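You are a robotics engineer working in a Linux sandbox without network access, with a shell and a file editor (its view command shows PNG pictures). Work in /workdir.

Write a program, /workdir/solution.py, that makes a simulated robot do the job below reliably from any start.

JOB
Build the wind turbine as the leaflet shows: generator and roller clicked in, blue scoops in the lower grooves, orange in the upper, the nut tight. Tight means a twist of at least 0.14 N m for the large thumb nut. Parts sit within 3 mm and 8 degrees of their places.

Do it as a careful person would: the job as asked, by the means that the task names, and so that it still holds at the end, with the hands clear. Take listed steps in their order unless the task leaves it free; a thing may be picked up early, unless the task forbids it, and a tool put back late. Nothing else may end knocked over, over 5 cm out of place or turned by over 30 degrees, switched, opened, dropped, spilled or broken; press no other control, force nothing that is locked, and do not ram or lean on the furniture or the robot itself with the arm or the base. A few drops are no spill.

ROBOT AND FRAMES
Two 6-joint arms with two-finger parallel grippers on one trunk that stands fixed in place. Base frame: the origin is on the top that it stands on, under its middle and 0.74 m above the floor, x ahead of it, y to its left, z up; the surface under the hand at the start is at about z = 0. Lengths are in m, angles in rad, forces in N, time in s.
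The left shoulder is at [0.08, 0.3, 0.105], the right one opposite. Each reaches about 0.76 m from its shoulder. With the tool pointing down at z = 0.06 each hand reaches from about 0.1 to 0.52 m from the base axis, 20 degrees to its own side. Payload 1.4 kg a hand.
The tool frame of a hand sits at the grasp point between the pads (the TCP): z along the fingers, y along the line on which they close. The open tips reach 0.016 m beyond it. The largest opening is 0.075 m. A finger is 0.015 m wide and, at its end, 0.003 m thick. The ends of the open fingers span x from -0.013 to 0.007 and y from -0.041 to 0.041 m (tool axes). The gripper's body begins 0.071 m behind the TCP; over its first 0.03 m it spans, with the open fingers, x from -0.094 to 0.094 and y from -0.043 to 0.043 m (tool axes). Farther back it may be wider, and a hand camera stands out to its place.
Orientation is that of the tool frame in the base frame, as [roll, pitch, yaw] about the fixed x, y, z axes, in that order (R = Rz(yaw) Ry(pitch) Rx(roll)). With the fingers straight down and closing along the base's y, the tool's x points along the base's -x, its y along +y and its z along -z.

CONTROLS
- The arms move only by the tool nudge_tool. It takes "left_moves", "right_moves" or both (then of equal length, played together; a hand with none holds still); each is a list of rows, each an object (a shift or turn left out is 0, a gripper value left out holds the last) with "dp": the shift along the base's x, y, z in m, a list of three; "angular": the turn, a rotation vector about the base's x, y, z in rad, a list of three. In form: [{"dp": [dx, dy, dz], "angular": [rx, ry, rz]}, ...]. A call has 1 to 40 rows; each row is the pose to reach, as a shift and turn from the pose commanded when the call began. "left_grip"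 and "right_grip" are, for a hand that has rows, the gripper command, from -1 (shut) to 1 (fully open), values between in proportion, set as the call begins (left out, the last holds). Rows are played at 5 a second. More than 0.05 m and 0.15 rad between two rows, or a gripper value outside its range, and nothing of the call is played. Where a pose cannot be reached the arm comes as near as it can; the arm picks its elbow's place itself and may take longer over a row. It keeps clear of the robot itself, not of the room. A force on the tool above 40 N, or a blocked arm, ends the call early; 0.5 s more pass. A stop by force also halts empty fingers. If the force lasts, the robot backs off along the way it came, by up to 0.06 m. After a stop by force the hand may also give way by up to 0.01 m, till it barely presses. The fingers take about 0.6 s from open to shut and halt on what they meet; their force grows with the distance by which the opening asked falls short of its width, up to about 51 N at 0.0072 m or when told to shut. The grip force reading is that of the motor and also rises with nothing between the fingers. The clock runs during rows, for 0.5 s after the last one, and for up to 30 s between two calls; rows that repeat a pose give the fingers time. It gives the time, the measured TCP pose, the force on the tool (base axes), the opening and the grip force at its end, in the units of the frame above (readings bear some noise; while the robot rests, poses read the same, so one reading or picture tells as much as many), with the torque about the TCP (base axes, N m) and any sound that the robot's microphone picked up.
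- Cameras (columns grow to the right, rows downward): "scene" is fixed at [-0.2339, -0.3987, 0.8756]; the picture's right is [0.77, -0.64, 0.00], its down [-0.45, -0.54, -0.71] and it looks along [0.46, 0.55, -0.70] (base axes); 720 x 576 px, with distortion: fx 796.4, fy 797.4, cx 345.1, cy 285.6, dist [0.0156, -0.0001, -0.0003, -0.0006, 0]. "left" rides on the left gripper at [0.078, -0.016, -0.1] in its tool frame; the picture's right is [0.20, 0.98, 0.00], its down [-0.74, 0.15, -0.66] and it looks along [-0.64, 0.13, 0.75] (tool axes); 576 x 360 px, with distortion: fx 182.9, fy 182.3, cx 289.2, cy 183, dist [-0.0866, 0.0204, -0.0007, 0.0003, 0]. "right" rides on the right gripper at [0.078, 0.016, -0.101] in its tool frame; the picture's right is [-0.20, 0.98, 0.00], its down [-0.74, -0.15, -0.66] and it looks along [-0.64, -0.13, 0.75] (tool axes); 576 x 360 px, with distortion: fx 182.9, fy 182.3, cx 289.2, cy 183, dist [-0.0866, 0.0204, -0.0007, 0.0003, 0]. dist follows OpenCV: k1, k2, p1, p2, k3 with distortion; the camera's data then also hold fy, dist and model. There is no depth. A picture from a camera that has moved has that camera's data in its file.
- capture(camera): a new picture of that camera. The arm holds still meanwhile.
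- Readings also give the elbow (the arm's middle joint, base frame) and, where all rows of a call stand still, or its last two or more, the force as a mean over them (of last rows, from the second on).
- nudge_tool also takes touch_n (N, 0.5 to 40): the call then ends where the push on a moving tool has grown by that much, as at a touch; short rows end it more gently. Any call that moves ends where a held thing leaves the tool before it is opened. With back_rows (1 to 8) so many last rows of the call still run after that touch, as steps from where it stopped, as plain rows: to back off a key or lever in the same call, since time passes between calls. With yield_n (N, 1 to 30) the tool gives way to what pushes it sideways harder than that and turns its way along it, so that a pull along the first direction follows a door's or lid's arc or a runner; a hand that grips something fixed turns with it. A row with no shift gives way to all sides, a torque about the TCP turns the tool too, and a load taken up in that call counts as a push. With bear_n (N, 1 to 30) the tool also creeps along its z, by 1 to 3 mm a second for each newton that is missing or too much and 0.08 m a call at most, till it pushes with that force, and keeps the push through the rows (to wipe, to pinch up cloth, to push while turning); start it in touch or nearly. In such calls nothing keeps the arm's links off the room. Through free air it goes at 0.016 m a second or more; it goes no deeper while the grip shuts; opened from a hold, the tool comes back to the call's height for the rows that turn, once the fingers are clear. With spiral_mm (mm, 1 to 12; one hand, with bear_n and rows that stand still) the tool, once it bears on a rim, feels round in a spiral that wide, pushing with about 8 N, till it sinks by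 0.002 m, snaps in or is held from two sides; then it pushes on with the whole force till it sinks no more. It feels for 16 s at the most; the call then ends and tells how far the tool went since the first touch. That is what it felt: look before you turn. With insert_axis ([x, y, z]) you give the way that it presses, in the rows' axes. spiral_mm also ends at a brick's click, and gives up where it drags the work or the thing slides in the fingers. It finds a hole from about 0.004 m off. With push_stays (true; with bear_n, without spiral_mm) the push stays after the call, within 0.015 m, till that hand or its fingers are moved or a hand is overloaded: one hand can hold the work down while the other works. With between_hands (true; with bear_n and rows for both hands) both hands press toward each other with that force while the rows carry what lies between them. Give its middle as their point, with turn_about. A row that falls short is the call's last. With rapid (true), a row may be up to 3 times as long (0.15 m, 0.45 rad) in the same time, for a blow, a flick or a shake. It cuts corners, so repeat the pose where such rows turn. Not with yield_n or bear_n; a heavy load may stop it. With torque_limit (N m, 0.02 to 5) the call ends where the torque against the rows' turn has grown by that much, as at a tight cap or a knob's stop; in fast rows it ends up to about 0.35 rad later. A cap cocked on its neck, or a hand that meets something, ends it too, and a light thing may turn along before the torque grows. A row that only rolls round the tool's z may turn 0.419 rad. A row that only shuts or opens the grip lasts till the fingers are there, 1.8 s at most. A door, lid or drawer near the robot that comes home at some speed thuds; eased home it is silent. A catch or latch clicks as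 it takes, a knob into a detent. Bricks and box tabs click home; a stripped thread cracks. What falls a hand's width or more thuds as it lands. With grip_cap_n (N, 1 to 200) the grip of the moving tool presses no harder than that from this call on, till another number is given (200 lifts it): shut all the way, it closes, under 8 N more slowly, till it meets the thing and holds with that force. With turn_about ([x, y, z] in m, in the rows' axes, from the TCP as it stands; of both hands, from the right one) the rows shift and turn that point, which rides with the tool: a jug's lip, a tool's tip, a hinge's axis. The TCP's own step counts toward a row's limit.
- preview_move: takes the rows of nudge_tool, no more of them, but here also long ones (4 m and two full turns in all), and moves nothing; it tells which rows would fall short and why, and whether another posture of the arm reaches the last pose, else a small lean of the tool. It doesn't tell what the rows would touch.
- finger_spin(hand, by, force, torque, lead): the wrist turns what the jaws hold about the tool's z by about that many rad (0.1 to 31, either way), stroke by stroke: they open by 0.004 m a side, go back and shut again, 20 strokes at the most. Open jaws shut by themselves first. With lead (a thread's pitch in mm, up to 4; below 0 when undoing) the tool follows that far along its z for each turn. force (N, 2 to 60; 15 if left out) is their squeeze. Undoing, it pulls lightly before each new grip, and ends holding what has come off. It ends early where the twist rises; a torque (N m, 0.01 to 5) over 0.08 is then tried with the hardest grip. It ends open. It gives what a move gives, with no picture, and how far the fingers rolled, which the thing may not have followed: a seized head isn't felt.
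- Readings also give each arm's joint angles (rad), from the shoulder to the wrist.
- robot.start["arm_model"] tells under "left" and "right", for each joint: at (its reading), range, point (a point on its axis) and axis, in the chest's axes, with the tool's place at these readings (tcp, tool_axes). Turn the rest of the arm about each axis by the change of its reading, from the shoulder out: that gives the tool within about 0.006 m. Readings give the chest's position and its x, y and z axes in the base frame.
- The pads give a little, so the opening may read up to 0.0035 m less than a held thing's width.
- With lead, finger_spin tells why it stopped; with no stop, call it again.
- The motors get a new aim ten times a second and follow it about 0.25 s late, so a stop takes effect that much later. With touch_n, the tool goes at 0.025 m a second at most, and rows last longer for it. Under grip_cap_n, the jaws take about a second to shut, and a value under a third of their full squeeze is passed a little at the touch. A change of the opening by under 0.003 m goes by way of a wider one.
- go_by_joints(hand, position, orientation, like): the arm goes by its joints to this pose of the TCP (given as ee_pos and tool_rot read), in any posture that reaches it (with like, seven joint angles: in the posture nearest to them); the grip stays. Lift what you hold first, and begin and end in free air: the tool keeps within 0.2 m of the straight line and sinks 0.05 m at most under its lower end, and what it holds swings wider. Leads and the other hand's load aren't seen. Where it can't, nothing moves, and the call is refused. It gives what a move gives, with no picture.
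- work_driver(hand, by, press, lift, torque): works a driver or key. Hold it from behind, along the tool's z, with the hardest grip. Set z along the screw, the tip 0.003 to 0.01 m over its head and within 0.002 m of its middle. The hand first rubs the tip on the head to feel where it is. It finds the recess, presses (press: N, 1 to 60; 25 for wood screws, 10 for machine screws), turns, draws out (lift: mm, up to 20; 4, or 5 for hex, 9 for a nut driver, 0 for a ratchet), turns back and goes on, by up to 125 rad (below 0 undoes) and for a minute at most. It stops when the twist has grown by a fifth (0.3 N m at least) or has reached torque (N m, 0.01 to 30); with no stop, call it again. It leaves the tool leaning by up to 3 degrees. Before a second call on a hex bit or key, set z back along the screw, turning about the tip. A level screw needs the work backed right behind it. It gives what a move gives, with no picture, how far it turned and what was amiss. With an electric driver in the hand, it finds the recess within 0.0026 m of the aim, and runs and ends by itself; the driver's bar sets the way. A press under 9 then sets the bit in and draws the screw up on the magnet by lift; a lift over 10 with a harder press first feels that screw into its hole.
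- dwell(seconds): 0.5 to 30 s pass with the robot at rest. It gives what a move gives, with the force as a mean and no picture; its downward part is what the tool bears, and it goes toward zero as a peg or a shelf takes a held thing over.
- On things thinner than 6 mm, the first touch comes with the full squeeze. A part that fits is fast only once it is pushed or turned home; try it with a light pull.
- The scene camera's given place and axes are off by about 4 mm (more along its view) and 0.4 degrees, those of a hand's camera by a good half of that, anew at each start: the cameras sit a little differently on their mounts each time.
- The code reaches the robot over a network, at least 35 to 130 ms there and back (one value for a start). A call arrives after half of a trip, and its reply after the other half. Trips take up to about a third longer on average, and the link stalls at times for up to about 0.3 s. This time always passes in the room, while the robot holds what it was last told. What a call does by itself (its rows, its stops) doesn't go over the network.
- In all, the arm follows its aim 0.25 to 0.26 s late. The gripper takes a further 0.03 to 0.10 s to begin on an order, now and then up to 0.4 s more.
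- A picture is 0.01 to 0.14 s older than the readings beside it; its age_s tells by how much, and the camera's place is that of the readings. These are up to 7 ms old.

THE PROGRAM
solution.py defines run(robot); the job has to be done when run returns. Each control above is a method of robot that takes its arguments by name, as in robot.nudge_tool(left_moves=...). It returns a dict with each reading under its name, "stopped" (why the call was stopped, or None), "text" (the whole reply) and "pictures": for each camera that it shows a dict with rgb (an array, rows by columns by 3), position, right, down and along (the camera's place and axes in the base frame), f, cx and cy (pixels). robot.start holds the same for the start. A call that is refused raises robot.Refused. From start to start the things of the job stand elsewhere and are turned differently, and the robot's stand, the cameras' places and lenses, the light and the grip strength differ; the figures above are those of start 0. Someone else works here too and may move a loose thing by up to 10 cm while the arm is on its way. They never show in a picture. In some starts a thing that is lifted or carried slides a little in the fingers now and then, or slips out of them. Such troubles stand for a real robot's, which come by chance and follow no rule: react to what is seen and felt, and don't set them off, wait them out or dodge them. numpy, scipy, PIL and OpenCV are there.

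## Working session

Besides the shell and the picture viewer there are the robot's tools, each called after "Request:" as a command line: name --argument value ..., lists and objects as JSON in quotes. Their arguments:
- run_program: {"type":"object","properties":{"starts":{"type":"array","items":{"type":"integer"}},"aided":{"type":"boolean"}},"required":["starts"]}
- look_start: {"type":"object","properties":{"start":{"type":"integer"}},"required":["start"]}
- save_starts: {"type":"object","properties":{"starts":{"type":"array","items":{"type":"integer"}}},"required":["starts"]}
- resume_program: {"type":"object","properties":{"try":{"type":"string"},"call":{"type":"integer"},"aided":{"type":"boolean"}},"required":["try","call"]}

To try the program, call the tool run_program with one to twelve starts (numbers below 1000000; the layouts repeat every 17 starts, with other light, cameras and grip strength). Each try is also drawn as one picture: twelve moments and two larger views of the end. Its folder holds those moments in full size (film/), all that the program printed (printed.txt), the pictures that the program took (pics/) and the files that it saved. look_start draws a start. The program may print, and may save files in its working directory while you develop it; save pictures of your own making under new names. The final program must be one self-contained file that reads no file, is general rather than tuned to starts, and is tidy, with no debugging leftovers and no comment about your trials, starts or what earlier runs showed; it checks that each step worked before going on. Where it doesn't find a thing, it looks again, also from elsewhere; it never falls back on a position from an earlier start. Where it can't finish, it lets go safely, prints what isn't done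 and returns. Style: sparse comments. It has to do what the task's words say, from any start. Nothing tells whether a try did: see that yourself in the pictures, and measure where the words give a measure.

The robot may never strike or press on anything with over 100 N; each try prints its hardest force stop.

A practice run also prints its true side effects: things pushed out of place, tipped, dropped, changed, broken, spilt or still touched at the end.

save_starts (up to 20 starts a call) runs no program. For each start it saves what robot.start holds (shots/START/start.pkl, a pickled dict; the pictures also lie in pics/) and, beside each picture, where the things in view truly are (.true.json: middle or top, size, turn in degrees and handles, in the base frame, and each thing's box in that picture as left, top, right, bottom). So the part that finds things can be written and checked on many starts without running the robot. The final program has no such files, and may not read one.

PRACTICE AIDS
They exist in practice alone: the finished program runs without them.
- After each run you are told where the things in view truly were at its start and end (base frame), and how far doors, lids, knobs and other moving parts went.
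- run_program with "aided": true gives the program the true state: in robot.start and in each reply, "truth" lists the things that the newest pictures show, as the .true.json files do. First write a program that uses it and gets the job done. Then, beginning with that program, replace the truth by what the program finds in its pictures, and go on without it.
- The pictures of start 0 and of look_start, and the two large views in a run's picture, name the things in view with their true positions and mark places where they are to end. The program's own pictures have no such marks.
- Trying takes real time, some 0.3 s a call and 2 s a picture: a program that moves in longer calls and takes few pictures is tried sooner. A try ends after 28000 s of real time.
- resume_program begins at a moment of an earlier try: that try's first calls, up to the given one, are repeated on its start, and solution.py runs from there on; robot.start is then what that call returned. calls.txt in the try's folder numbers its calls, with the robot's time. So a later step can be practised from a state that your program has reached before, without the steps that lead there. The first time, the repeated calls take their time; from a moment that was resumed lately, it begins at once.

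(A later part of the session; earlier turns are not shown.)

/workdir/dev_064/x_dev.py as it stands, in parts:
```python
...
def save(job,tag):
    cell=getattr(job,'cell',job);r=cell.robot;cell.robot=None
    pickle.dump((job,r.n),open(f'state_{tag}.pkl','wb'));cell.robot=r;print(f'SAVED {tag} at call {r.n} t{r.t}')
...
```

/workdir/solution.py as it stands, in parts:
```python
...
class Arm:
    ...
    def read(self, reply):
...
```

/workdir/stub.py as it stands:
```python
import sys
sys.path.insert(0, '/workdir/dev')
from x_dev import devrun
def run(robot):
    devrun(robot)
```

```bash
cd /workdir && wc -l solution.py && grep -n "in_hand\|def due_yaw" -A1 solution.py | head -20 && python3 -c "import ast;ast.parse(open('solution.py').read());print('ok')" && rm -rf dev_064 && cp -r dev dev_064 && cp solution.py tmp/built_064.py && ls runs | tail -2
```

```text
2160 solution.py
505:        self.in_hand = view.node.parent and thing.parent is view.node.parent
506-        pose, eye = thing.world, view.node.world.p
--
532:        probe = change * np.where(coloured[:, None], (0.25 if self.in_hand else 0.01, 1, 1), (1, 0, 0))
533-        probe = (probe / np.maximum(np.sum(probe * change, 1, keepdims=True), 1))[good]
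--
573:        bias = np.square((0.3, 0.3, 0.6) if self.in_hand else (0.15, 0.15, 0.15))
574-        return A[:6, :7] - A[:6, 7:] @ np.linalg.solve(A[7:, 7:] + np.diag(1 / bias), A[7:, :7])
--
1826:def due_yaw(plates_below):
1827-    """The first plate lines up with the base; the second is turned against it by half the way between two grooves."""
ok
063_start197
063_start199
```

Request:
run_program --starts '[200,201,202,203,204,205,206,207,208,209,210,211]'

```text
start 200: the program ran to its end; ended at 1179 s after 861 calls; force stops 0; side effects: none; picture: runs/064_start200/film.png
truly, at the start (base frame, m): ball bearing middle [0.393, 0.048, 0.004], turned -120.0 degrees; drive wheel middle [0.162, 0.321, 0.007], turned 36.0 degrees; rotor plate middle [0.416, 0.316, 0.028], turned -100.0 degrees; blue scoop middle [0.12, -0.093, 0.026], turned -34.0 degrees; blue scoop middle [0.315, 0.289, 0.026], turned 88.0 degrees; blue scoop middle [0.397, -0.071, 0.026], turned 16.0 degrees; rotor plate middle [0.463, 0.159, 0.028], turned 149.0 degrees; orange scoop middle [0.493, -0.142, 0.026], turned 133.0 degrees; orange scoop middle [0.249, -0.022, 0.026], turned 80.0 degrees; orange scoop middle [0.311, 0.003, 0.026], turned -64.0 degrees; rotor disc middle [0.45, 0.509, 0.007], turned -24.0 degrees; generator middle [0.221, 0.129, 0.018], turned 176.0 degrees; drive roller middle [0.338, -0.074, 0.006], turned -144.0 degrees; large thumb nut middle [0.241, 0.251, 0.008], turned -105.0 degrees; axle keeper middle [0.395, -0.32, 0.005], turned -90.0 degrees; axle keeper middle [0.395, -0.26, 0.005], turned -90.0 degrees
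truly, at the end (base frame, m): rotor plate middle [0.345, 0.175, 0.086], turned -92.0 degrees; blue scoop middle [0.315, 0.184, 0.087], turned 148.0 degrees; blue scoop middle [0.353, 0.145, 0.087], turned -92.0 degrees; rotor plate middle [0.345, 0.175, 0.142], turned 88.0 degrees; orange scoop middle [0.323, 0.154, 0.143], turned -152.0 degrees; orange scoop middle [0.376, 0.167, 0.143], turned -32.0 degrees; rotor disc middle [0.345, 0.175, 0.177], turned -69.0 degrees; generator middle [0.345, 0.14, 0.034], turned 175.0 degrees; large thumb nut middle [0.345, 0.175, 0.192], turned -39.0 degrees; roof panel middle [0.485, -0.688, 0.014], turned -90.0 degrees; buggy chassis middle [0.455, -0.51, 0.028], turned -90.0 degrees; wheel axle middle [0.285, -0.31, 0.022], turned -90.0 degrees; axle keeper middle [0.395, -0.32, 0.005], turned -90.0 degrees

start 201: the program ran to its end; ended at 1128 s after 764 calls; force stops 0; side effects: none; picture: runs/064_start201/film.png
truly, at the start (base frame, m): ball bearing middle [0.418, -0.199, 0.004], turned -91.0 degrees; drive wheel middle [0.239, 0.244, 0.007], turned 17.0 degrees; rotor plate middle [0.413, 0.257, 0.028], turned -92.0 degrees; blue scoop middle [0.076, -0.03, 0.026], turned -94.0 degrees; blue scoop middle [0.131, -0.001, 0.026], turned -60.0 degrees; blue scoop middle [0.232, -0.066, 0.026], turned -56.0 degrees; rotor plate middle [0.421, 0.119, 0.028], turned -90.0 degrees; orange scoop middle [0.336, -0.106, 0.026], turned -120.0 degrees; orange scoop middle [0.222, 0.05, 0.026], turned -149.0 degrees; orange scoop middle [0.204, 0.128, 0.026], turned 99.0 degrees; rotor disc middle [0.222, 0.364, 0.007], turned 26.0 degrees; generator middle [0.07, 0.077, 0.018], turned -138.0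 degrees; drive roller middle [0.155, 0.212, 0.006], turned 68.0 degrees; large thumb nut middle [0.434, -0.077, 0.008], turned 84.0 degrees; solar battery middle [0.421, -0.268, 0.011], turned 90.0 degrees; axle keeper middle [0.345, -0.31, 0.005], turned -90.0 degrees
truly, at the end (base frame, m): rotor plate middle [0.295, 0.125, 0.142], turned -153.0 degrees; blue scoop middle [0.265, 0.131, 0.087], turned 151.0 degrees; blue scoop middle [0.305, 0.095, 0.087], turned -90.0 degrees; rotor plate middle [0.295, 0.125, 0.086], turned -89.0 degrees; orange scoop middle [0.273, 0.102, 0.143], turned -153.0 degrees; orange scoop middle [0.287, 0.155, 0.143], turned 87.0 degrees; rotor disc middle [0.295, 0.125, 0.177], turned -55.0 degrees; generator middle [0.295, 0.09, 0.034], turned -175.0 degrees; large thumb nut middle [0.295, 0.125, 0.192], turned 125.0 degrees; buggy chassis middle [0.405, -0.56, 0.028], turned -90.0 degrees; roof panel middle [0.435, -0.738, 0.014], turned -90.0 degrees; wheel axle middle [0.235, -0.28, 0.022], turned -90.0 degrees; buggy leaflet middle [0.594, -0.56, 0.133], turned -90.0 degrees; axle keeper middle [0.345, -0.31, 0.005], turned -90.0 degrees; twin cell holder middle [0.44, -0.36, 0.009], turned -90.0 degrees

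start 202: the program ran to its end; ended at 1181 s after 808 calls; force stops 0; side effects: none; picture: runs/064_start202/film.png
truly, at the start (base frame, m): ball bearing middle [0.3, 0.137, 0.004], turned 80.0 degrees; drive wheel middle [0.231, 0.145, 0.007], turned -42.0 degrees; rotor plate middle [0.397, 0.545, 0.028], turned 98.0 degrees; blue scoop middle [0.621, 0.004, 0.026], turned 168.0 degrees; blue scoop middle [0.407, 0.054, 0.026], turned 68.0 degrees; blue scoop middle [0.248, 0.248, 0.026], turned 162.0 degrees; rotor plate middle [0.468, 0.295, 0.028], turned -66.0 degrees; orange scoop middle [0.162, 0.28, 0.026], turned -37.0 degrees; orange scoop middle [0.259, 0.346, 0.026], turned 114.0 degrees; orange scoop middle [0.513, 0.086, 0.026], turned -106.0 degrees; rotor disc middle [0.177, 0.465, 0.007], turned 164.0 degrees; generator middle [0.161, 0.334, 0.018], turned -68.0 degrees; drive roller middle [0.371, -0.011, 0.006], turned -159.0 degrees; large thumb nut middle [0.346, 0.076, 0.008], turned 60.0 degrees; axle keeper middle [0.395, -0.22, 0.005], turned -90.0 degrees; buggy chassis middle [0.455, -0.41, 0.028], turned -90.0 degrees
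truly, at the end (base frame, m): rotor plate middle [0.345, 0.275, 0.086], turned 28.0 degrees; blue scoop middle [0.315, 0.283, 0.087], turned 148.0 degrees; blue scoop middle [0.353, 0.245, 0.087], turned -94.0 degrees; rotor plate middle [0.345, 0.275, 0.142], turned -36.0 degrees; orange scoop middle [0.374, 0.264, 0.143], turned -37.0 degrees; orange scoop middle [0.321, 0.254, 0.143], turned -155.0 degrees; rotor disc middle [0.345, 0.275, 0.177], turned 84.0 degrees; generator middle [0.345, 0.24, 0.034], turned -164.0 degrees; large thumb nut middle [0.345, 0.275, 0.192], turned 147.0 degrees; roof panel middle [0.485, -0.588, 0.014], turned -90.0 degrees; panel rest middle [0.485, -0.588, 0.006], turned -90.0 degrees; buggy chassis middle [0.455, -0.41, 0.028], turned -90.0 degrees

start 203: the program ran to its end; ended at 1100 s after 786 calls; force stops 0; side effects: none; picture: runs/064_start203/film.png
truly, at the start (base frame, m): ball bearing middle [0.208, 0.478, 0.004], turned -49.0 degrees; drive wheel middle [0.44, 0.743, 0.007], turned -159.0 degrees; rotor plate middle [0.438, 0.615, 0.028], turned -87.0 degrees; blue scoop middle [0.366, 0.33, 0.026], turned -96.0 degrees; blue scoop middle [0.292, 0.329, 0.026], turned -30.0 degrees; blue scoop middle [0.444, 0.318, 0.026], turned -82.0 degrees; rotor plate middle [0.48, 0.49, 0.028], turned -87.0 degrees; orange scoop middle [0.307, 0.378, 0.026], turned 29.0 degrees; orange scoop middle [0.269, 0.217, 0.026], turned 30.0 degrees; orange scoop middle [0.431, 0.166, 0.026], turned -49.0 degrees; rotor disc middle [0.168, 0.655, 0.007], turned -27.0 degrees; generator middle [0.161, 0.381, 0.018], turned -114.0 degrees; drive roller middle [0.133, 0.165, 0.006], turned 36.0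 degrees; large thumb nut middle [0.331, 0.227, 0.008], turned 137.0 degrees; buggy chassis middle [0.455, -0.21, 0.028], turned -90.0 degrees; roof panel middle [0.485, -0.388, 0.014], turned -90.0 degrees
truly, at the end (base frame, m): rotor plate middle [0.345, 0.475, 0.142], turned -149.0 degrees; blue scoop middle [0.356, 0.445, 0.087], turned -90.0 degrees; blue scoop middle [0.315, 0.48, 0.087], turned 152.0 degrees; rotor plate middle [0.345, 0.475, 0.086], turned -88.0 degrees; orange scoop middle [0.325, 0.452, 0.143], turned -149.0 degrees; orange scoop middle [0.377, 0.469, 0.143], turned -30.0 degrees; rotor disc middle [0.345, 0.475, 0.177], turned -70.0 degrees; generator middle [0.345, 0.44, 0.034], turned 127.0 degrees; large thumb nut middle [0.345, 0.475, 0.192], turned -133.0 degrees

start 204: the program ran to its end; ended at 1097 s after 794 calls; force stops 0; side effects: none; picture: runs/064_start204/film.png
truly, at the start (base frame, m): ball bearing middle [0.45, -0.047, 0.004], turned 93.0 degrees; drive wheel middle [0.209, 0.466, 0.007], turned 172.0 degrees; rotor plate middle [0.353, 0.29, 0.028], turned -89.0 degrees; blue scoop middle [0.123, 0.179, 0.026], turned 180.0 degrees; blue scoop middle [0.508, -0.01, 0.026], turned -128.0 degrees; blue scoop middle [0.228, 0.006, 0.026], turned -135.0 degrees; rotor plate middle [0.48, 0.13, 0.028], turned -90.0 degrees; orange scoop middle [0.305, -0.071, 0.026], turned -134.0 degrees; orange scoop middle [0.196, 0.068, 0.026], turned 14.0 degrees; orange scoop middle [0.222, 0.123, 0.026], turned -55.0 degrees; rotor disc middle [0.428, 0.466, 0.007], turned -172.0 degrees; generator middle [0.313, -0.178, 0.018], turned -62.0 degrees; drive roller middle [0.16, -0.009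, 0.006], turned -71.0 degrees; large thumb nut middle [0.438, 0.007, 0.008], turned -77.0 degrees; axle keeper middle [0.395, -0.31, 0.005], turned -90.0 degrees; bumper middle [0.395, -0.255, 0.007], turned -90.0 degrees
truly, at the end (base frame, m): rotor plate middle [0.345, 0.125, 0.142], turned -151.0 degrees; blue scoop middle [0.355, 0.095, 0.087], turned -92.0 degrees; blue scoop middle [0.315, 0.132, 0.087], turned 150.0 degrees; rotor plate middle [0.345, 0.125, 0.086], turned -89.0 degrees; orange scoop middle [0.324, 0.103, 0.143], turned -152.0 degrees; orange scoop middle [0.337, 0.155, 0.143], turned 90.0 degrees; rotor disc middle [0.345, 0.125, 0.177], turned 145.0 degrees; generator middle [0.345, 0.09, 0.034], turned -26.0 degrees; large thumb nut middle [0.345, 0.125, 0.192], turned -47.0 degrees; buggy chassis middle [0.455, -0.56, 0.028], turned -90.0 degrees; roof panel middle [0.485, -0.738, 0.014], turned -90.0 degrees; wheel axle middle [0.285, -0.28, 0.022], turned -90.0 degrees

start 205: the program ran to its end; ended at 1040 s after 751 calls; force stops 0; side effects: none; picture: runs/064_start205/film.png
truly, at the start (base frame, m): ball bearing middle [0.272, 0.067, 0.004], turned -53.0 degrees; drive wheel middle [0.157, 0.029, 0.007], turned -38.0 degrees; rotor plate middle [0.414, 0.321, 0.028], turned -73.0 degrees; blue scoop middle [0.185, -0.063, 0.026], turned 15.0 degrees; blue scoop middle [0.37, -0.075, 0.026], turned 123.0 degrees; blue scoop middle [0.264, 0.256, 0.026], turned -3.0 degrees; rotor plate middle [0.457, 0.149, 0.028], turned -160.0 degrees; orange scoop middle [0.273, 0.338, 0.026], turned -44.0 degrees; orange scoop middle [0.212, -0.116, 0.026], turned 49.0 degrees; orange scoop middle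 [0.442, -0.079, 0.026], turned 136.0 degrees; rotor disc middle [0.208, 0.442, 0.007], turned 156.0 degrees; generator middle [0.132, -0.116, 0.018], turned -60.0 degrees; drive roller middle [0.391, 0.009, 0.006], turned -84.0 degrees; large thumb nut middle [0.453, -0.003, 0.008], turned -56.0 degrees; axle keeper middle [0.395, -0.32, 0.005], turned -90.0 degrees; axle keeper middle [0.395, -0.26, 0.005], turned -90.0 degrees
truly, at the end (base frame, m): rotor plate middle [0.345, 0.175, 0.142], turned -32.0 degrees; blue scoop middle [0.353, 0.144, 0.087], turned -95.0 degrees; blue scoop middle [0.315, 0.183, 0.087], turned 146.0 degrees; rotor plate middle [0.345, 0.175, 0.086], turned 148.0 degrees; orange scoop middle [0.376, 0.166, 0.143], turned -33.0 degrees; orange scoop middle [0.323, 0.153, 0.143], turned -152.0 degrees; rotor disc middle [0.345, 0.175, 0.177], turned 76.0 degrees; generator middle [0.345, 0.14, 0.034], turned 24.0 degrees; large thumb nut middle [0.345, 0.175, 0.192], turned 8.0 degrees; roof panel middle [0.485, -0.688, 0.014], turned -90.0 degrees; buggy chassis middle [0.455, -0.51, 0.028], turned -90.0 degrees; axle keeper middle [0.395, -0.32, 0.005], turned -90.0 degrees; wheel axle middle [0.285, -0.23, 0.022], turned -90.0 degrees
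Trying again: the plate slipped out of the fingers.

start 206: the program ran to its end; ended at 1117 s after 767 calls; force stops 0; side effects: none; picture: runs/064_start206/film.png
truly, at the start (base frame, m): ball bearing middle [0.453, 0.048, 0.004], turned -138.0 degrees; drive wheel middle [0.301, 0.447, 0.007], turned 47.0 degrees; rotor plate middle [0.43, 0.562, 0.028], turned 43.0 degrees; blue scoop middle [0.215, 0.33, 0.026], turned -89.0 degrees; blue scoop middle [0.299, 0.136, 0.026], turned -77.0 degrees; blue scoop middle [0.243, 0.107, 0.026], turned 19.0 degrees; rotor plate middle [0.447, 0.313, 0.028], turned 71.0 degrees; orange scoop middle [0.186, 0.186, 0.026], turned -130.0 degrees; orange scoop middle [0.356, 0.008, 0.026], turned 7.0 degrees; orange scoop middle [0.225, -0.073, 0.026], turned -73.0 degrees; rotor disc middle [0.148, 0.512, 0.007], turned -154.0 degrees; generator middle [0.386, 0.423, 0.018], turned 70.0 degrees; drive roller middle [0.235, 0.19, 0.006], turned -129.0 degrees; large thumb nut middle [0.392, 0.088, 0.008], turned -149.0 degrees; axle keeper middle [0.395, -0.22, 0.005], turned -90.0 degrees; buggy chassis middle [0.455, -0.41, 0.028], turned -90.0 degrees
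truly, at the end (base frame, m): rotor plate middle [0.345, 0.275, 0.086], turned 30.0 degrees; blue scoop middle [0.315, 0.282, 0.087], turned 150.0 degrees; blue scoop middle [0.355, 0.245, 0.087], turned -91.0 degrees; rotor plate middle [0.345, 0.275, 0.142], turned 88.0 degrees; orange scoop middle [0.324, 0.253, 0.143], turned -152.0 degrees; orange scoop middle [0.376, 0.267, 0.143], turned -33.0 degrees; rotor disc middle [0.345, 0.275, 0.177], turned 113.0 degrees; generator middle [0.345, 0.24, 0.034], turned 10.0 degrees; drive roller middle [0.345, 0.24, 0.048], turned -170.0 degrees; large thumb nut middle [0.345, 0.275, 0.192], turned -84.0 degrees; roof panel middle [0.485, -0.588, 0.014], turned -90.0 degrees; panel rest middle [0.485, -0.588, 0.006], turned -90.0 degrees

start 207: the program ran to its end; ended at 1202 s after 879 calls; force stops 0; side effects: none; picture: runs/064_start207/film.png
truly, at the start (base frame, m): ball bearing middle [0.404, -0.166, 0.004], turned -41.0 degrees; drive wheel middle [0.229, 0.172, 0.007], turned 137.0 degrees; rotor plate middle [0.365, 0.173, 0.028], turned 131.0 degrees; blue scoop middle [0.087, 0.132, 0.026], turned 87.0 degrees; blue scoop middle [0.163, -0.138, 0.026], turned 25.0 degrees; blue scoop middle [0.256, -0.133, 0.026], turned -145.0 degrees; rotor plate middle [0.429, 0.001, 0.028], turned 94.0 degrees; orange scoop middle [0.375, -0.102, 0.026], turned -122.0 degrees; orange scoop middle [0.094, -0.032, 0.026], turned -33.0 degrees; orange scoop middle [0.38, -0.264, 0.026], turned -168.0 degrees; rotor disc middle [0.247, 0.341, 0.007], turned 22.0 degrees; generator middle [0.484, -0.263, 0.018], turned 86.0 degrees; drive roller middle [0.155, -0.065, 0.006], turned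 120.0 degrees; large thumb nut middle [0.32, -0.121, 0.008], turned 35.0 degrees; solar battery middle [0.421, -0.368, 0.011], turned 90.0 degrees; bumper middle [0.345, -0.355, 0.007], turned -90.0 degrees
truly, at the end (base frame, m): rotor plate middle [0.295, 0.025, 0.086], turned 150.0 degrees; blue scoop middle [0.304, -0.006, 0.087], turned -93.0 degrees; blue scoop middle [0.265, 0.032, 0.087], turned 149.0 degrees; rotor plate middle [0.295, 0.025, 0.142], turned 91.0 degrees; orange scoop middle [0.274, 0.002, 0.143], turned -151.0 degrees; orange scoop middle [0.326, 0.018, 0.143], turned -27.0 degrees; orange scoop middle [0.286, 0.054, 0.143], turned 92.0 degrees; rotor disc middle [0.295, 0.025, 0.177], turned -81.0 degrees; generator middle [0.295, -0.01, 0.034], turned -154.0 degrees; large thumb nut middle [0.295, 0.025, 0.192], turned 65.0 degrees; wheel axle middle [0.235, -0.46, 0.022], turned -90.0 degrees; buggy chassis middle [0.405, -0.66, 0.028], turned -90.0 degrees; axle keeper middle [0.345, -0.47, 0.005], turned -90.0 degrees; wheel axle middle [0.235, -0.38, 0.022], turned -90.0 degrees; axle keeper middle [0.345, -0.41, 0.005], turned -90.0 degrees; roof panel middle [0.435, -0.838, 0.014], turned -90.0 degrees

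start 208: the program ran to its end; ended at 1202 s after 849 calls; force stops 0; side effects: none; picture: runs/064_start208/film.png
truly, at the start (base frame, m): ball bearing middle [0.192, -0.059, 0.004], turned 53.0 degrees; drive wheel middle [0.185, 0.156, 0.007], turned 130.0 degrees; rotor plate middle [0.409, 0.326, 0.028], turned -81.0 degrees; blue scoop middle [0.337, -0.17, 0.026], turned -66.0 degrees; blue scoop middle [0.412, -0.088, 0.026], turned -44.0 degrees; blue scoop middle [0.252, -0.058, 0.026], turned -81.0 degrees; rotor plate middle [0.412, 0.022, 0.028], turned 92.0 degrees; orange scoop middle [0.556, -0.204, 0.026], turned -41.0 degrees; orange scoop middle [0.162, 0.019, 0.026], turned -74.0 degrees; orange scoop middle [0.18, -0.229, 0.026], turned 62.0 degrees; rotor disc middle [0.249, 0.373, 0.007], turned -26.0 degrees; generator middle [0.274, 0.251, 0.018], turned 140.0 degrees; drive roller middle [0.05, -0.064, 0.006], turned 10.0 degrees; large thumb nut middle [0.368, 0.153, 0.008], turned -60.0 degrees; solar battery middle [0.421, -0.318, 0.011], turned 90.0 degrees; bumper middle [0.345, -0.305, 0.007], turned -90.0 degrees
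truly, at the end (base frame, m): rotor plate middle [0.295, 0.075, 0.086], turned -92.0 degrees; blue scoop middle [0.265, 0.082, 0.087], turned 149.0 degrees; blue scoop middle [0.303, 0.045, 0.087], turned -89.0 degrees; rotor plate middle [0.295, 0.075, 0.142], turned 88.0 degrees; orange scoop middle [0.273, 0.053, 0.143], turned -153.0 degrees; orange scoop middle [0.287, 0.104, 0.143], turned 90.0 degrees; rotor disc middle [0.295, 0.075, 0.177], turned -117.0 degrees; generator middle [0.295, 0.04, 0.034], turned 79.0 degrees; large thumb nut middle [0.295, 0.075, 0.192], turned 53.0 degrees; buggy chassis middle [0.405, -0.61, 0.028], turned -90.0 degrees; roof panel middle [0.435, -0.788, 0.014], turned -90.0 degrees; wheel axle middle [0.235, -0.33, 0.022], turned -90.0 degrees; axle keeper middle [0.345, -0.36, 0.005], turned -90.0 degrees; twin cell holder middle [0.44, -0.41, 0.009], turned -90.0 degrees; buggy leaflet middle [0.594, -0.61, 0.133], turned -90.0 degrees; bumper middle [0.345, -0.305, 0.007], turned -90.0 degrees
Trying again: the roller is too near the robot for this grasp.

start 209: the program ran to its end; ended at 622 s after 462 calls; force stops 0; side effects: none; picture: runs/064_start209/film.png
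truly, at the start (base frame, m): ball bearing middle [0.409, -0.06, 0.004], turned 112.0 degrees; drive wheel middle [0.34, 0.242, 0.007], turned 34.0 degrees; rotor plate middle [0.475, 0.213, 0.028], turned -90.0 degrees; blue scoop middle [0.191, 0.121, 0.026], turned -56.0 degrees; blue scoop middle [0.285, -0.135, 0.026], turned 180.0 degrees; blue scoop middle [0.293, -0.08, 0.026], turned 140.0 degrees; rotor plate middle [0.46, 0.074, 0.028], turned 36.0 degrees; orange scoop middle [0.265, -0.198, 0.026], turned 124.0 degrees; orange scoop middle [0.143, -0.109, 0.026], turned 52.0 degrees; orange scoop middle [0.236, -0.024, 0.026], turned -28.0 degrees; rotor disc middle [0.383, 0.388, 0.007], turned -58.0 degrees; generator middle [0.257, 0.035, 0.018], turned 121.0 degrees; drive roller middle [0.499, -0.077, 0.006], turned -137.0 degrees; large thumb nut middle [0.368, -0.214, 0.008], turned -47.0 degrees; bumper middle [0.395, -0.305, 0.007], turned -90.0 degrees; axle keeper middle [0.395, -0.36, 0.005], turned -90.0 degrees
truly, at the end (base frame, m): rotor plate middle [0.475, 0.213, 0.028], turned -90.0 degrees; blue scoop middle [0.356, 0.045, 0.087], turned -89.0 degrees; blue scoop middle [0.314, 0.081, 0.087], turned 150.0 degrees; blue scoop middle [0.332, 0.119, 0.07], turned 164.0 degrees; rotor plate middle [0.345, 0.075, 0.086], turned 32.0 degrees; orange scoop middle [0.265, -0.198, 0.026], turned 124.0 degrees; orange scoop middle [0.143, -0.109, 0.026], turned 52.0 degrees; orange scoop middle [0.236, -0.024, 0.026], turned -28.0 degrees; rotor disc middle [0.383, 0.388, 0.007], turned -58.0 degrees; large thumb nut middle [0.368, -0.214, 0.008], turned -47.0 degrees; wheel axle middle [0.285, -0.41, 0.022], turned -90.0 degrees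; buggy chassis middle [0.455, -0.61, 0.028], turned -90.0 degrees; axle keeper middle [0.395, -0.42, 0.005], turned -90.0 degrees; roof panel middle [0.485, -0.788, 0.014], turned -90.0 degrees; wheel axle middle [0.285, -0.33, 0.022], turned -90.0 degrees; axle keeper middle [0.395, -0.36, 0.005], turned -90.0 degrees
Trying again: the wheel is not where it was.
Trying again: the blue is not in its seat.
Trying again: the blue is not where it was.
Trying again: there is no way to grasp the blue.
Trying again: there is no way to grasp the blue.
Trying again: there is no way to grasp the blue.
Trying again: there is no way to grasp the blue.
Trying again: there is no way to grasp the blue.
Trying again: there is no way to grasp the blue.
Trying again: there is no way to grasp the blue.
Trying again: there is no way to grasp the blue.
Trying again: there is no way to grasp the blue.
Trying again: there is no way to grasp the blue.
Stopped: there is no way to grasp the blue. Not fitted: blue, plate, orange, orange, orange, disc, nut

start 210: the program ran to its end; ended at 1154 s after 761 calls; force stops 0; side effects: none; picture: runs/064_start210/film.png
truly, at the start (base frame, m): ball bearing middle [0.366, -0.088, 0.004], turned -1.0 degrees; drive wheel middle [0.233, 0.041, 0.007], turned 48.0 degrees; rotor plate middle [0.458, 0.365, 0.028], turned 109.0 degrees; blue scoop middle [0.259, 0.329, 0.026], turned 103.0 degrees; blue scoop middle [0.237, 0.265, 0.026], turned 38.0 degrees; blue scoop middle [0.223, 0.153, 0.026], turned -127.0 degrees; rotor plate middle [0.473, 0.187, 0.028], turned -88.0 degrees; orange scoop middle [0.178, -0.149, 0.026], turned -68.0 degrees; orange scoop middle [0.469, 0.037, 0.026], turned 120.0 degrees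; orange scoop middle [0.412, 0.012, 0.026], turned 79.0 degrees; rotor disc middle [0.181, 0.463, 0.007], turned 124.0 degrees; generator middle [0.176, 0.282, 0.018], turned -62.0 degrees; drive roller middle [0.309, 0.252, 0.006], turned -118.0 degrees; large thumb nut middle [0.41, -0.152, 0.008], turned 164.0 degrees; axle keeper middle [0.395, -0.32, 0.005], turned -90.0 degrees; axle keeper middle [0.395, -0.26, 0.005], turned -90.0 degrees
truly, at the end (base frame, m): rotor plate middle [0.345, 0.175, 0.142], turned 89.0 degrees; blue scoop middle [0.354, 0.145, 0.087], turned -92.0 degrees; blue scoop middle [0.315, 0.182, 0.087], turned 150.0 degrees; rotor plate middle [0.345, 0.175, 0.086], turned -90.0 degrees; orange scoop middle [0.324, 0.153, 0.143], turned -151.0 degrees; rotor disc middle [0.345, 0.175, 0.177], turned 34.0 degrees; generator middle [0.345, 0.14, 0.034], turned -159.0 degrees; large thumb nut middle [0.345, 0.175, 0.192], turned -94.0 degrees; roof panel middle [0.485, -0.688, 0.014], turned -90.0 degrees; buggy chassis middle [0.455, -0.51, 0.028], turned -90.0 degrees; wheel axle middle [0.285, -0.31, 0.022], turned -90.0 degrees; axle keeper middle [0.395, -0.32, 0.005], turned -90.0 degrees
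Trying again: the plate slipped out of the fingers.

start 211: the program ran to its end; ended at 1126 s after 808 calls; force stops 0; side effects: none; picture: runs/064_start211/film.png
truly, at the start (base frame, m): ball bearing middle [0.21, -0.041, 0.004], turned 156.0 degrees; drive wheel middle [0.215, 0.314, 0.007], turned 29.0 degrees; rotor plate middle [0.202, 0.055, 0.028], turned 88.0 degrees; blue scoop middle [0.461, -0.098, 0.026], turned -180.0 degrees; blue scoop middle [0.145, -0.205, 0.026], turned 165.0 degrees; blue scoop middle [0.414, -0.174, 0.026], turned -62.0 degrees; rotor plate middle [0.446, 0.337, 0.028], turned -70.0 degrees; orange scoop middle [0.306, -0.023, 0.026], turned -118.0 degrees; orange scoop middle [0.26, -0.08, 0.026], turned 162.0 degrees; orange scoop middle [0.399, -0.116, 0.026], turned -112.0 degrees; rotor disc middle [0.23, 0.498, 0.007], turned 46.0 degrees; generator middle [0.403, -0.044, 0.018], turned 19.0 degrees; drive roller middle [0.283, -0.161, 0.006], turned -69.0 degrees; large thumb nut middle [0.429, 0.011, 0.008], turned 53.0 degrees; axle keeper middle [0.395, -0.31, 0.005], turned -90.0 degrees; bumper middle [0.395, -0.255, 0.007], turned -90.0 degrees
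truly, at the end (base frame, m): rotor plate middle [0.345, 0.125, 0.142], turned 91.0 degrees; blue scoop middle [0.315, 0.131, 0.087], turned 152.0 degrees; blue scoop middle [0.355, 0.095, 0.087], turned -88.0 degrees; rotor plate middle [0.345, 0.125, 0.086], turned -88.0 degrees; orange scoop middle [0.325, 0.102, 0.143], turned -147.0 degrees; orange scoop middle [0.336, 0.155, 0.143], turned 90.0 degrees; rotor disc middle [0.345, 0.125, 0.177], turned -44.0 degrees; generator middle [0.345, 0.09, 0.034], turned 19.0 degrees; large thumb nut middle [0.345, 0.125, 0.192], turned 69.0 degrees; buggy chassis middle [0.455, -0.56, 0.028], turned -90.0 degrees; roof panel middle [0.485, -0.738, 0.014], turned -90.0 degrees; wheel axle middle [0.285, -0.36, 0.022], turned -90.0 degrees; axle keeper middle [0.395, -0.37, 0.005], turned -90.0 degrees; wheel axle middle [0.285, -0.28, 0.022], turned -90.0 degrees
```

```bash
cd /workdir && ls runs/064_start209 && ls runs/064_start209/pics | grep png | tr '\n' ' ' | cut -c1-3000; grep -n "" runs/064_start209/calls.txt | sed -n 330,440p | cut -c1-110 | grep -v go_by
```

```text
calls.txt
film
film.png
pics
printed.txt
solution.py
000_left.png 000_right.png 000_scene.png 001_scene.png 002_scene.png 010_scene.png 012_scene.png 013_left.png 015_scene.png 016_left.png 019_scene.png 020_left.png 025_left.png 026_scene.png 030_left.png 038_left.png 041_left.png 042_scene.png 044_left.png 058_left.png 082_left.png 083_scene.png 087_left.png 088_scene.png 092_left.png 098_left.png 101_left.png 102_scene.png 113_left.png 117_left.png 118_scene.png 122_left.png 130_left.png 133_left.png 134_scene.png 136_left.png 156_left.png 157_scene.png 160_left.png 161_scene.png 165_left.png 173_left.png 175_left.png 176_scene.png 178_left.png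 200_left.png 201_scene.png 204_left.png 205_scene.png 209_left.png 212_left.png 213_scene.png 216_left.png 217_scene.png 221_left.png 228_left.png 231_left.png 232_scene.png 234_left.png 254_left.png 255_scene.png 259_left.png 260_scene.png 264_left.png 271_left.png 274_left.png 275_scene.png 277_left.png 307_left.png 308_scene.png 311_left.png 312_scene.png 316_left.png 323_left.png 325_left.png 326_scene.png 327_left.png 329_left.png 338_left.png 352_left.png 367_left.png 368_scene.png 370_left.png 371_scene.png 372_left.png 373_scene.png 374_left.png 375_scene.png 378_left.png 379_scene.png 383_left.png 390_left.png 392_left.png 393_scene.png 394_left.png 396_left.png 418_left.png 419_scene.png 422_left.png 423_scene.png 427_left.png 434_left.png 436_left.png 437_scene.png 438_left.png 440_left.png 462_left.png 463_scene.png 464_left.png 465_scene.png 468_left.png 469_scene.png 470_left.png 471_scene.png 472_left.png 473_scene.png 474_left.png 475_scene.png 476_left.png 477_scene.png 478_left.png 479_scene.png 480_left.png 481_scene.png 482_left.png 483_scene.png 484_left.png 485_scene.png 486_left.png 487_scene.png 488_left.png 489_scene.png 
335:335 384.2 s nudge_tool
336:336 385.8 s nudge_tool
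337:337 388.0 s nudge_tool
338:338 389.5 s nudge_tool
339:339 389.6 s capture
340:340 389.6 s capture
341:341 394.7 s nudge_tool
342:342 394.8 s capture
343:343 394.8 s capture
344:344 399.0 s capture
345:345 399.1 s capture
346:346 402.8 s capture
347:347 402.8 s capture
348:348 410.8 s nudge_tool
349:349 412.6 s nudge_tool
350:350 412.6 s capture
351:351 412.7 s capture
352:352 414.0 s preview_move
353:353 415.7 s nudge_tool
354:354 417.3 s nudge_tool
355:355 417.3 s capture
360:360 423.1 s nudge_tool
361:361 424.5 s nudge_tool
362:362 424.5 s capture
363:363 429.5 s nudge_tool
364:364 429.6 s capture
365:365 429.6 s capture
366:366 430.5 s capture
367:367 432.4 s nudge_tool
368:368 432.5 s capture
387:387 448.3 s nudge_tool
388:388 450.3 s nudge_tool
389:389 451.8 s nudge_tool
390:390 451.9 s capture
391:391 451.9 s capture
392:392 460.2 s nudge_tool
393:393 461.9 s nudge_tool
394:394 462.0 s capture
395:395 462.0 s capture
396:396 463.3 s preview_move
397:397 465.0 s nudge_tool
398:398 466.4 s nudge_tool
399:399 466.4 s capture
404:404 472.6 s nudge_tool
405:405 474.0 s nudge_tool
406:406 474.0 s capture
407:407 481.5 s nudge_tool
408:408 481.6 s capture
409:409 481.6 s capture
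410:410 483.8 s capture
411:411 486.1 s nudge_tool
412:412 486.2 s capture
431:431 502.4 s nudge_tool
432:432 504.2 s nudge_tool
433:433 505.8 s nudge_tool
434:434 505.8 s capture
435:435 505.9 s capture
436:436 510.5 s capture
437:437 510.6 s capture
438:438 529.4 s nudge_tool
439:439 530.7 s nudge_tool
440:440 530.8 s capture
```

View /workdir/runs/064_start209/film.png

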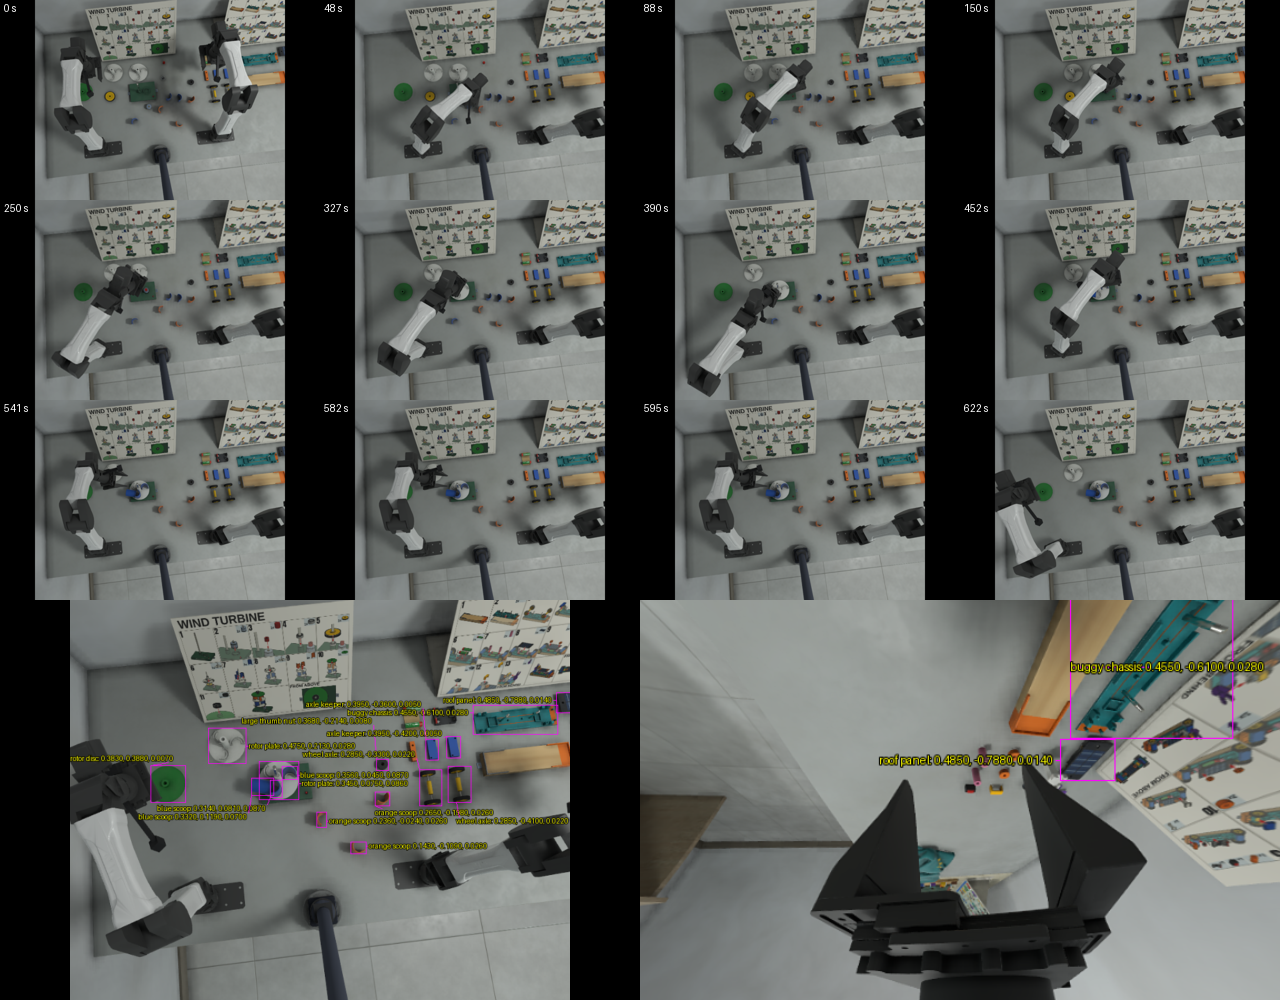

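```bash
cd /workdir && cat > tmp/mp.py <<'E'
import sys,glob
from PIL import Image,ImageDraw
run=sorted(glob.glob(f'/workdir/runs/{sys.argv[1]}*'))[0];ns=sys.argv[2:];C=min(len(ns),4);S=330
o=Image.new('RGB',(S*C,S*((len(ns)+C-1)//C)))
for k,n in enumerate(ns):
    f=glob.glob(f'{run}/pics/{int(n):03d}_*.png')[0]
    a=Image.open(f).rotate(180);o.paste(a.crop((190,130,390,330)).resize((S,S),Image.LANCZOS),(k%C*S,k//C*S));ImageDraw.Draw(o).text((k%C*S+4,k//C*S+4),str(n),fill='yellow')
o.save('/workdir/tmp/a.png')
E
python3 tmp/mp.py 064_start209 316 323 325 329 338 352 367 370; sed -n 285,340p runs/064_start209/calls.txt | awk '{printf "%s:%s ", $1, substr($4,1,3)}'
```

```text
285:cap 286:pre 287:nud 288:nud 289:cap 290:go_ 291:go_ 292:go_ 293:go_ 294:nud 295:nud 296:cap 297:nud 298:cap 299:cap 300:cap 301:nud 302:cap 303:go_ 304:go_ 305:go_ 306:go_ 307:go_ 308:go_ 309:nud 310:nud 311:cap 312:nud 313:go_ 314:go_ 315:go_ 316:go_ 317:go_ 318:go_ 319:go_ 320:go_ 321:go_ 322:nud 323:nud 324:cap 325:nud 326:go_ 327:go_ 328:go_ 329:go_ 330:go_ 331:go_ 332:go_ 333:go_ 334:go_ 335:nud 336:nud 337:nud 338:nud 339:cap 340:cap 
```

View /workdir/tmp/a.png

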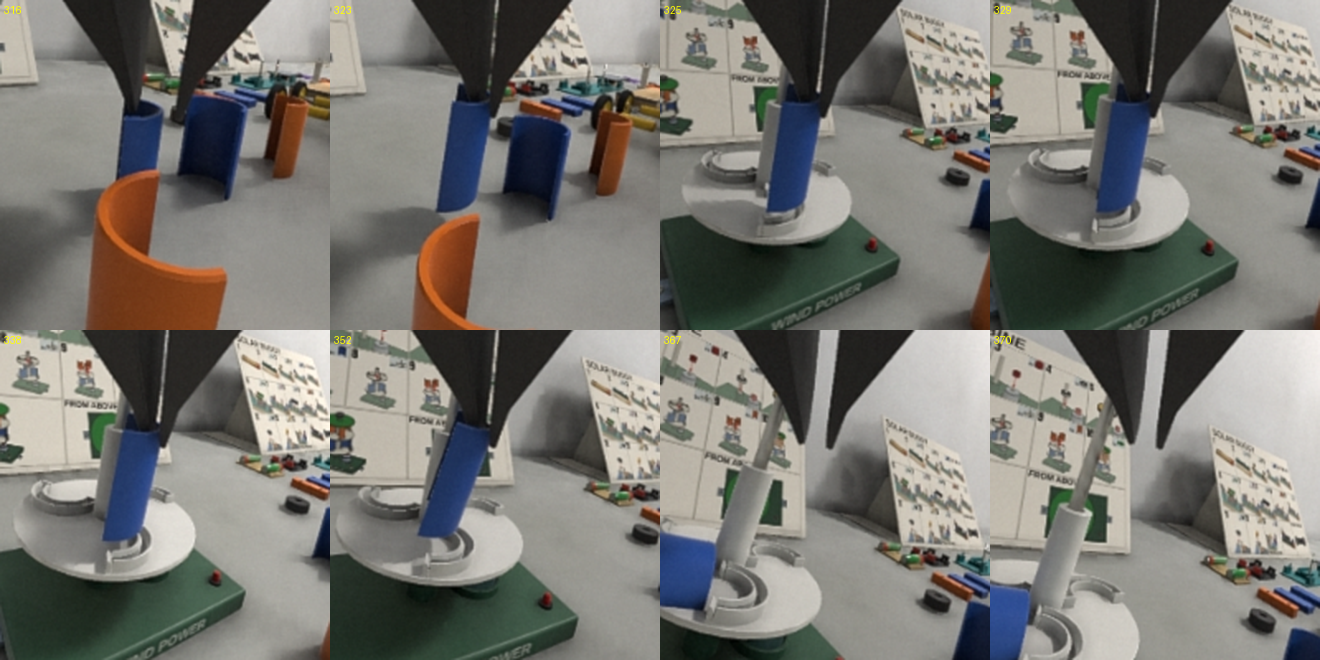

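```bash
cd /workdir && sed 's/devrun(robot)$/devrun(robot, upto=6)/' stub.py > solution.py && cat solution.py
```

```text
import sys
sys.path.insert(0, '/workdir/dev')
from x_dev import devrun
def run(robot):
    devrun(robot, upto=6)
```

Request:
run_program --starts '[209]' --aided true

```text
start 209: the program ran to its end; ended at 368 s after 309 calls; force stops 0; side effects: none; picture: runs/065_start209/film.png
truly, at the start (base frame, m): ball bearing middle [0.409, -0.06, 0.004], turned 112.0 degrees; drive wheel middle [0.34, 0.242, 0.007], turned 34.0 degrees; rotor plate middle [0.475, 0.213, 0.028], turned -90.0 degrees; blue scoop middle [0.191, 0.121, 0.026], turned -56.0 degrees; blue scoop middle [0.285, -0.135, 0.026], turned 180.0 degrees; blue scoop middle [0.293, -0.08, 0.026], turned 140.0 degrees; rotor plate middle [0.46, 0.074, 0.028], turned 36.0 degrees; orange scoop middle [0.265, -0.198, 0.026], turned 124.0 degrees; orange scoop middle [0.143, -0.109, 0.026], turned 52.0 degrees; orange scoop middle [0.236, -0.024, 0.026], turned -28.0 degrees; rotor disc middle [0.383, 0.388, 0.007], turned -58.0 degrees; generator middle [0.257, 0.035, 0.018], turned 121.0 degrees; drive roller middle [0.499, -0.077, 0.006], turned -137.0 degrees; large thumb nut middle [0.368, -0.214, 0.008], turned -47.0 degrees; bumper middle [0.395, -0.305, 0.007], turned -90.0 degrees; axle keeper middle [0.395, -0.36, 0.005], turned -90.0 degrees
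truly, at the end (base frame, m): rotor plate middle [0.475, 0.213, 0.028], turned -90.0 degrees; blue scoop middle [0.191, 0.121, 0.026], turned -56.0 degrees; blue scoop middle [0.285, -0.135, 0.026], turned 180.0 degrees; blue scoop middle [0.315, 0.083, 0.087], turned 147.0 degrees; rotor plate middle [0.345, 0.075, 0.086], turned 29.0 degrees; orange scoop middle [0.265, -0.198, 0.026], turned 124.0 degrees; orange scoop middle [0.143, -0.109, 0.026], turned 52.0 degrees; orange scoop middle [0.236, -0.024, 0.026], turned -28.0 degrees; rotor disc middle [0.383, 0.388, 0.007], turned -58.0 degrees; large thumb nut middle [0.368, -0.214, 0.008], turned -47.0 degrees; wheel axle middle [0.285, -0.41, 0.022], turned -90.0 degrees; buggy chassis middle [0.455, -0.61, 0.028], turned -90.0 degrees; axle keeper middle [0.395, -0.42, 0.005], turned -90.0 degrees; roof panel middle [0.485, -0.788, 0.014], turned -90.0 degrees; wheel axle middle [0.285, -0.33, 0.022], turned -90.0 degrees; axle keeper middle [0.395, -0.36, 0.005], turned -90.0 degrees
real 346 clicks 2
tries ggrbwpb
```

```bash
cd /workdir && sed -n '/SAVED s5/,/SAVED s6/p' runs/065_start209/v.txt | cut -c1-150; python3 tmp/mont.py 065_start209 276 283 288; cat runs/064_start209/pics/338_left.json | head -c 700; grep -n "class Tool" -A62 dev/d_body.py; grep -n "def camera_mount" -A8 dev/*.py
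```

```text
SAVED s5 at call 263 t313.4
plan blue 1.8 left [307. -72.] tilt 40 arc -6 spot None
  [268 t321.1] every row is in reach
  [271 t325.2] look (535, 637) 0.7s ODD roller(6.7 2.1 0.6)
   sink 3.0 2.8 2.2 3.3 2.5
closed [ 0.19  0.3  -0.7 ] gap 4.1
  [279 t333.2] look (556, 672) 0.9s ODD roller(6.7 2.1 0.6)
[285] blue lined off 0.6 1.9 12.4 | err 1 -0.3 -0.6 | foot 72 tilt 0 (0.3) | F -5.2 2.3 -2.4
   sink 0.0 2.6 3.0 2.2 1.7 1.8 3.1 2.8 2.1 3.9 3.0 2.4 3.2 3.5 6.4 7.0 8.3
[303] blue entered off 0.7 -0.9 -0.9 | err 0.8 -0.8 -0.8 | foot 60 tilt 1 (0.8) | F -4.9 3.6 1
let go blue False [ 0.23 -0.11  1.29  0.46  0.05 -1.34]
[308] done blue est -25.8 15.5 61.3 lean -0.9 0.2 | err -1.1 0.1 0.3 | z 61 113 yaw 147.0 tilt 0
SAVED s6 at call 308 t360.1
{"position": [0.2079, 0.1613, 0.1539], "right": [0.58, 0.7935, -0.1845], "down": [0.2267, 0.0603, 0.9721], "along": [0.7825, -0.6056, -0.145], "f": 182.9, "cx": 289.2, "cy": 183.0, "fy": 182.3, "dist": [-0.0866, 0.0204, -0.0007, 0.0003, 0], "model": "radial", "age_s": 0.039}15:class Tool(Node):
16-    """The true tool frame. Its errors: joint zeros, sag under weight, wander with posture, and the arm's seat."""
17-    SAG = np.array([0, 0.55, 0.45, 5.5, 8, 0]) * 1e-3
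18-    PLAY = np.array([1.2, 0, 0, 2.5, 1.9, 1.0]) * 1e-3
19-    VARIANCE = np.square(1e-3 * np.array([15, 15, 15, 35, 35, 35, 0, 0.4, 0.4, 3.5, 6, 0,
20-                                          0.8, 0.6, 0.6, 1.5, 1.5, 1.5, 4, 4, 3, 8, 12, 0]))
21-
22-    def __init__(self, hand, q):
23-        super().__init__(np.zeros(24))
24-        self.hand, self.q, self.trend = hand, q, np.zeros(6)
25-        self.follow(q)
26-
27-    def follow(self, q):
28-        """Takes a new reading; gives the share of each error that outlasts the move."""
29-        moved, self.q, self.torques = q - self.q, q, weight_torques(self.hand, q)
30-        self.trend = np.clip(self.trend + moved / 0.002, -1, 1)
31-        self.correct(self.state, 0)
32-        return np.repeat([1, 1, np.exp(-0.01 - norm(moved) / 0.5), 1], 6)
33-
34-    def bend(self, torques):
35-        zeros, sag, wander, _ = self.state.reshape(4, 6)
36-        return zeros + (self.SAG + sag) * torques + wander + self.PLAY * np.clip(torques / 0.15 - self.trend, -1, 1)
37-
38-    def correct(self, state, step):
39-        self.state = state + step
40-        root = Pose(arm_root(self.hand))
41-        self.seat = root.plus(self.state[18:]) @ root.inv()
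42-        self.angles = self.q + self.bend(self.torques)
43-        pose, self.points, self.axes = forward(self.hand, self.angles)
44-        self.pose = self.seat @ pose
45-
46-    @property
47-    def world(self):
48-        return self.pose
49-
50-    def twists(self):
51-        joints = twists_about(self.seat(self.points), self.axes @ self.seat.R.T)
52-        return np.hstack([joints, joints * self.torques, joints, Node(Pose(arm_root(self.hand))).twists()])
53-
54-    def angles_for(self, pose):
55-        return inverse(self.hand, self.seat.inv() @ pose)
56-
57-    def pose_at(self, angles):
58-        return self.seat @ forward(self.hand, angles)[0]
59-
60-    def reading_at(self, angles):
61-        """The pose that is read when the joints truly stand at these angles."""
62-        return forward(self.hand, angles - self.bend(weight_torques(self.hand, angles - self.state[:6])))[0]
63-
64-    def room(self, angles):
65-        return -1.0 if angles is None else min(joint_room(angles), joint_room(angles - self.state[:6]))
66-
67-
68-def link_balls(hand, q):
69-    """Balls that fill the arm from the shoulder to the gripper's motor."""
70-    tool, points, axes = forward(hand, q)
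71-    crook = points[2] + 0.06 * rot_z(q[0]) @ rot_y(q[1] + q[2]) @ UP
72-    centres = np.vstack([np.linspace(points[1], points[2], 7), np.linspace(crook, points[3], 7), points[4],
73-                         points[4] + 0.055 * axes[4], (points[3] + points[4]) / 2 + 0.04 * axes[4],
74-                         tool((-0.044, 0, -0.12))])
75-    return centres, MM * np.array([55, 42, 38, 38, 38, 42, 55, 55, 40, 36, 36, 36, 40, 48, 40, 42, 42, 36])
76-
77-
dev/d_body.py:93:def camera_mount(hand):
dev/d_body.py-94-    side = SIDE[hand]
dev/d_body.py-95-    return camera_pose({'position': (0.0782, -0.0162 * side, -0.1007), 'right': (0.2031 * side, 0.9792, 0),
dev/d_body.py-96-                        'down': (-0.7385, 0.1532 * side, -0.6566), 'along': (-0.643, 0.1333 * side, 0.7542)})
```

View /workdir/tmp/a.png

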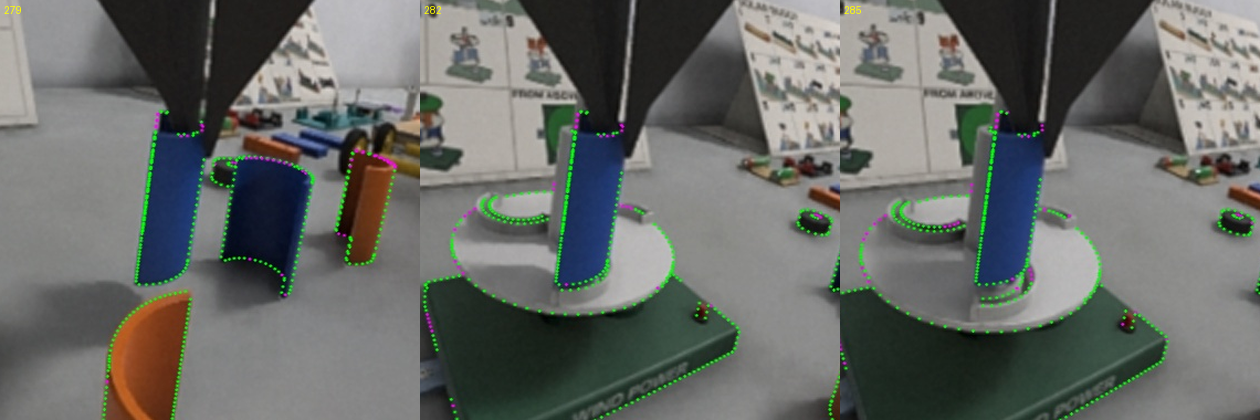

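```bash
cd /workdir && cat > solution.py <<'E'
import pickle
def run(robot):
    s = robot.start
    pickle.dump(s, open('moment.pkl', 'wb'))
    print({k: s[k] for k in s if k.startswith('left_')})
    for t in s.get('truth') or []:
        if t['centre'][2] > .06 and ('scoop' in t['name'] or 'plate' in t['name']):
            print({k: v for k, v in t.items() if k in ('name', 'centre', 'yaw', 'tilt', 'foot_top_z')})
E
```

```text
(no output)
```

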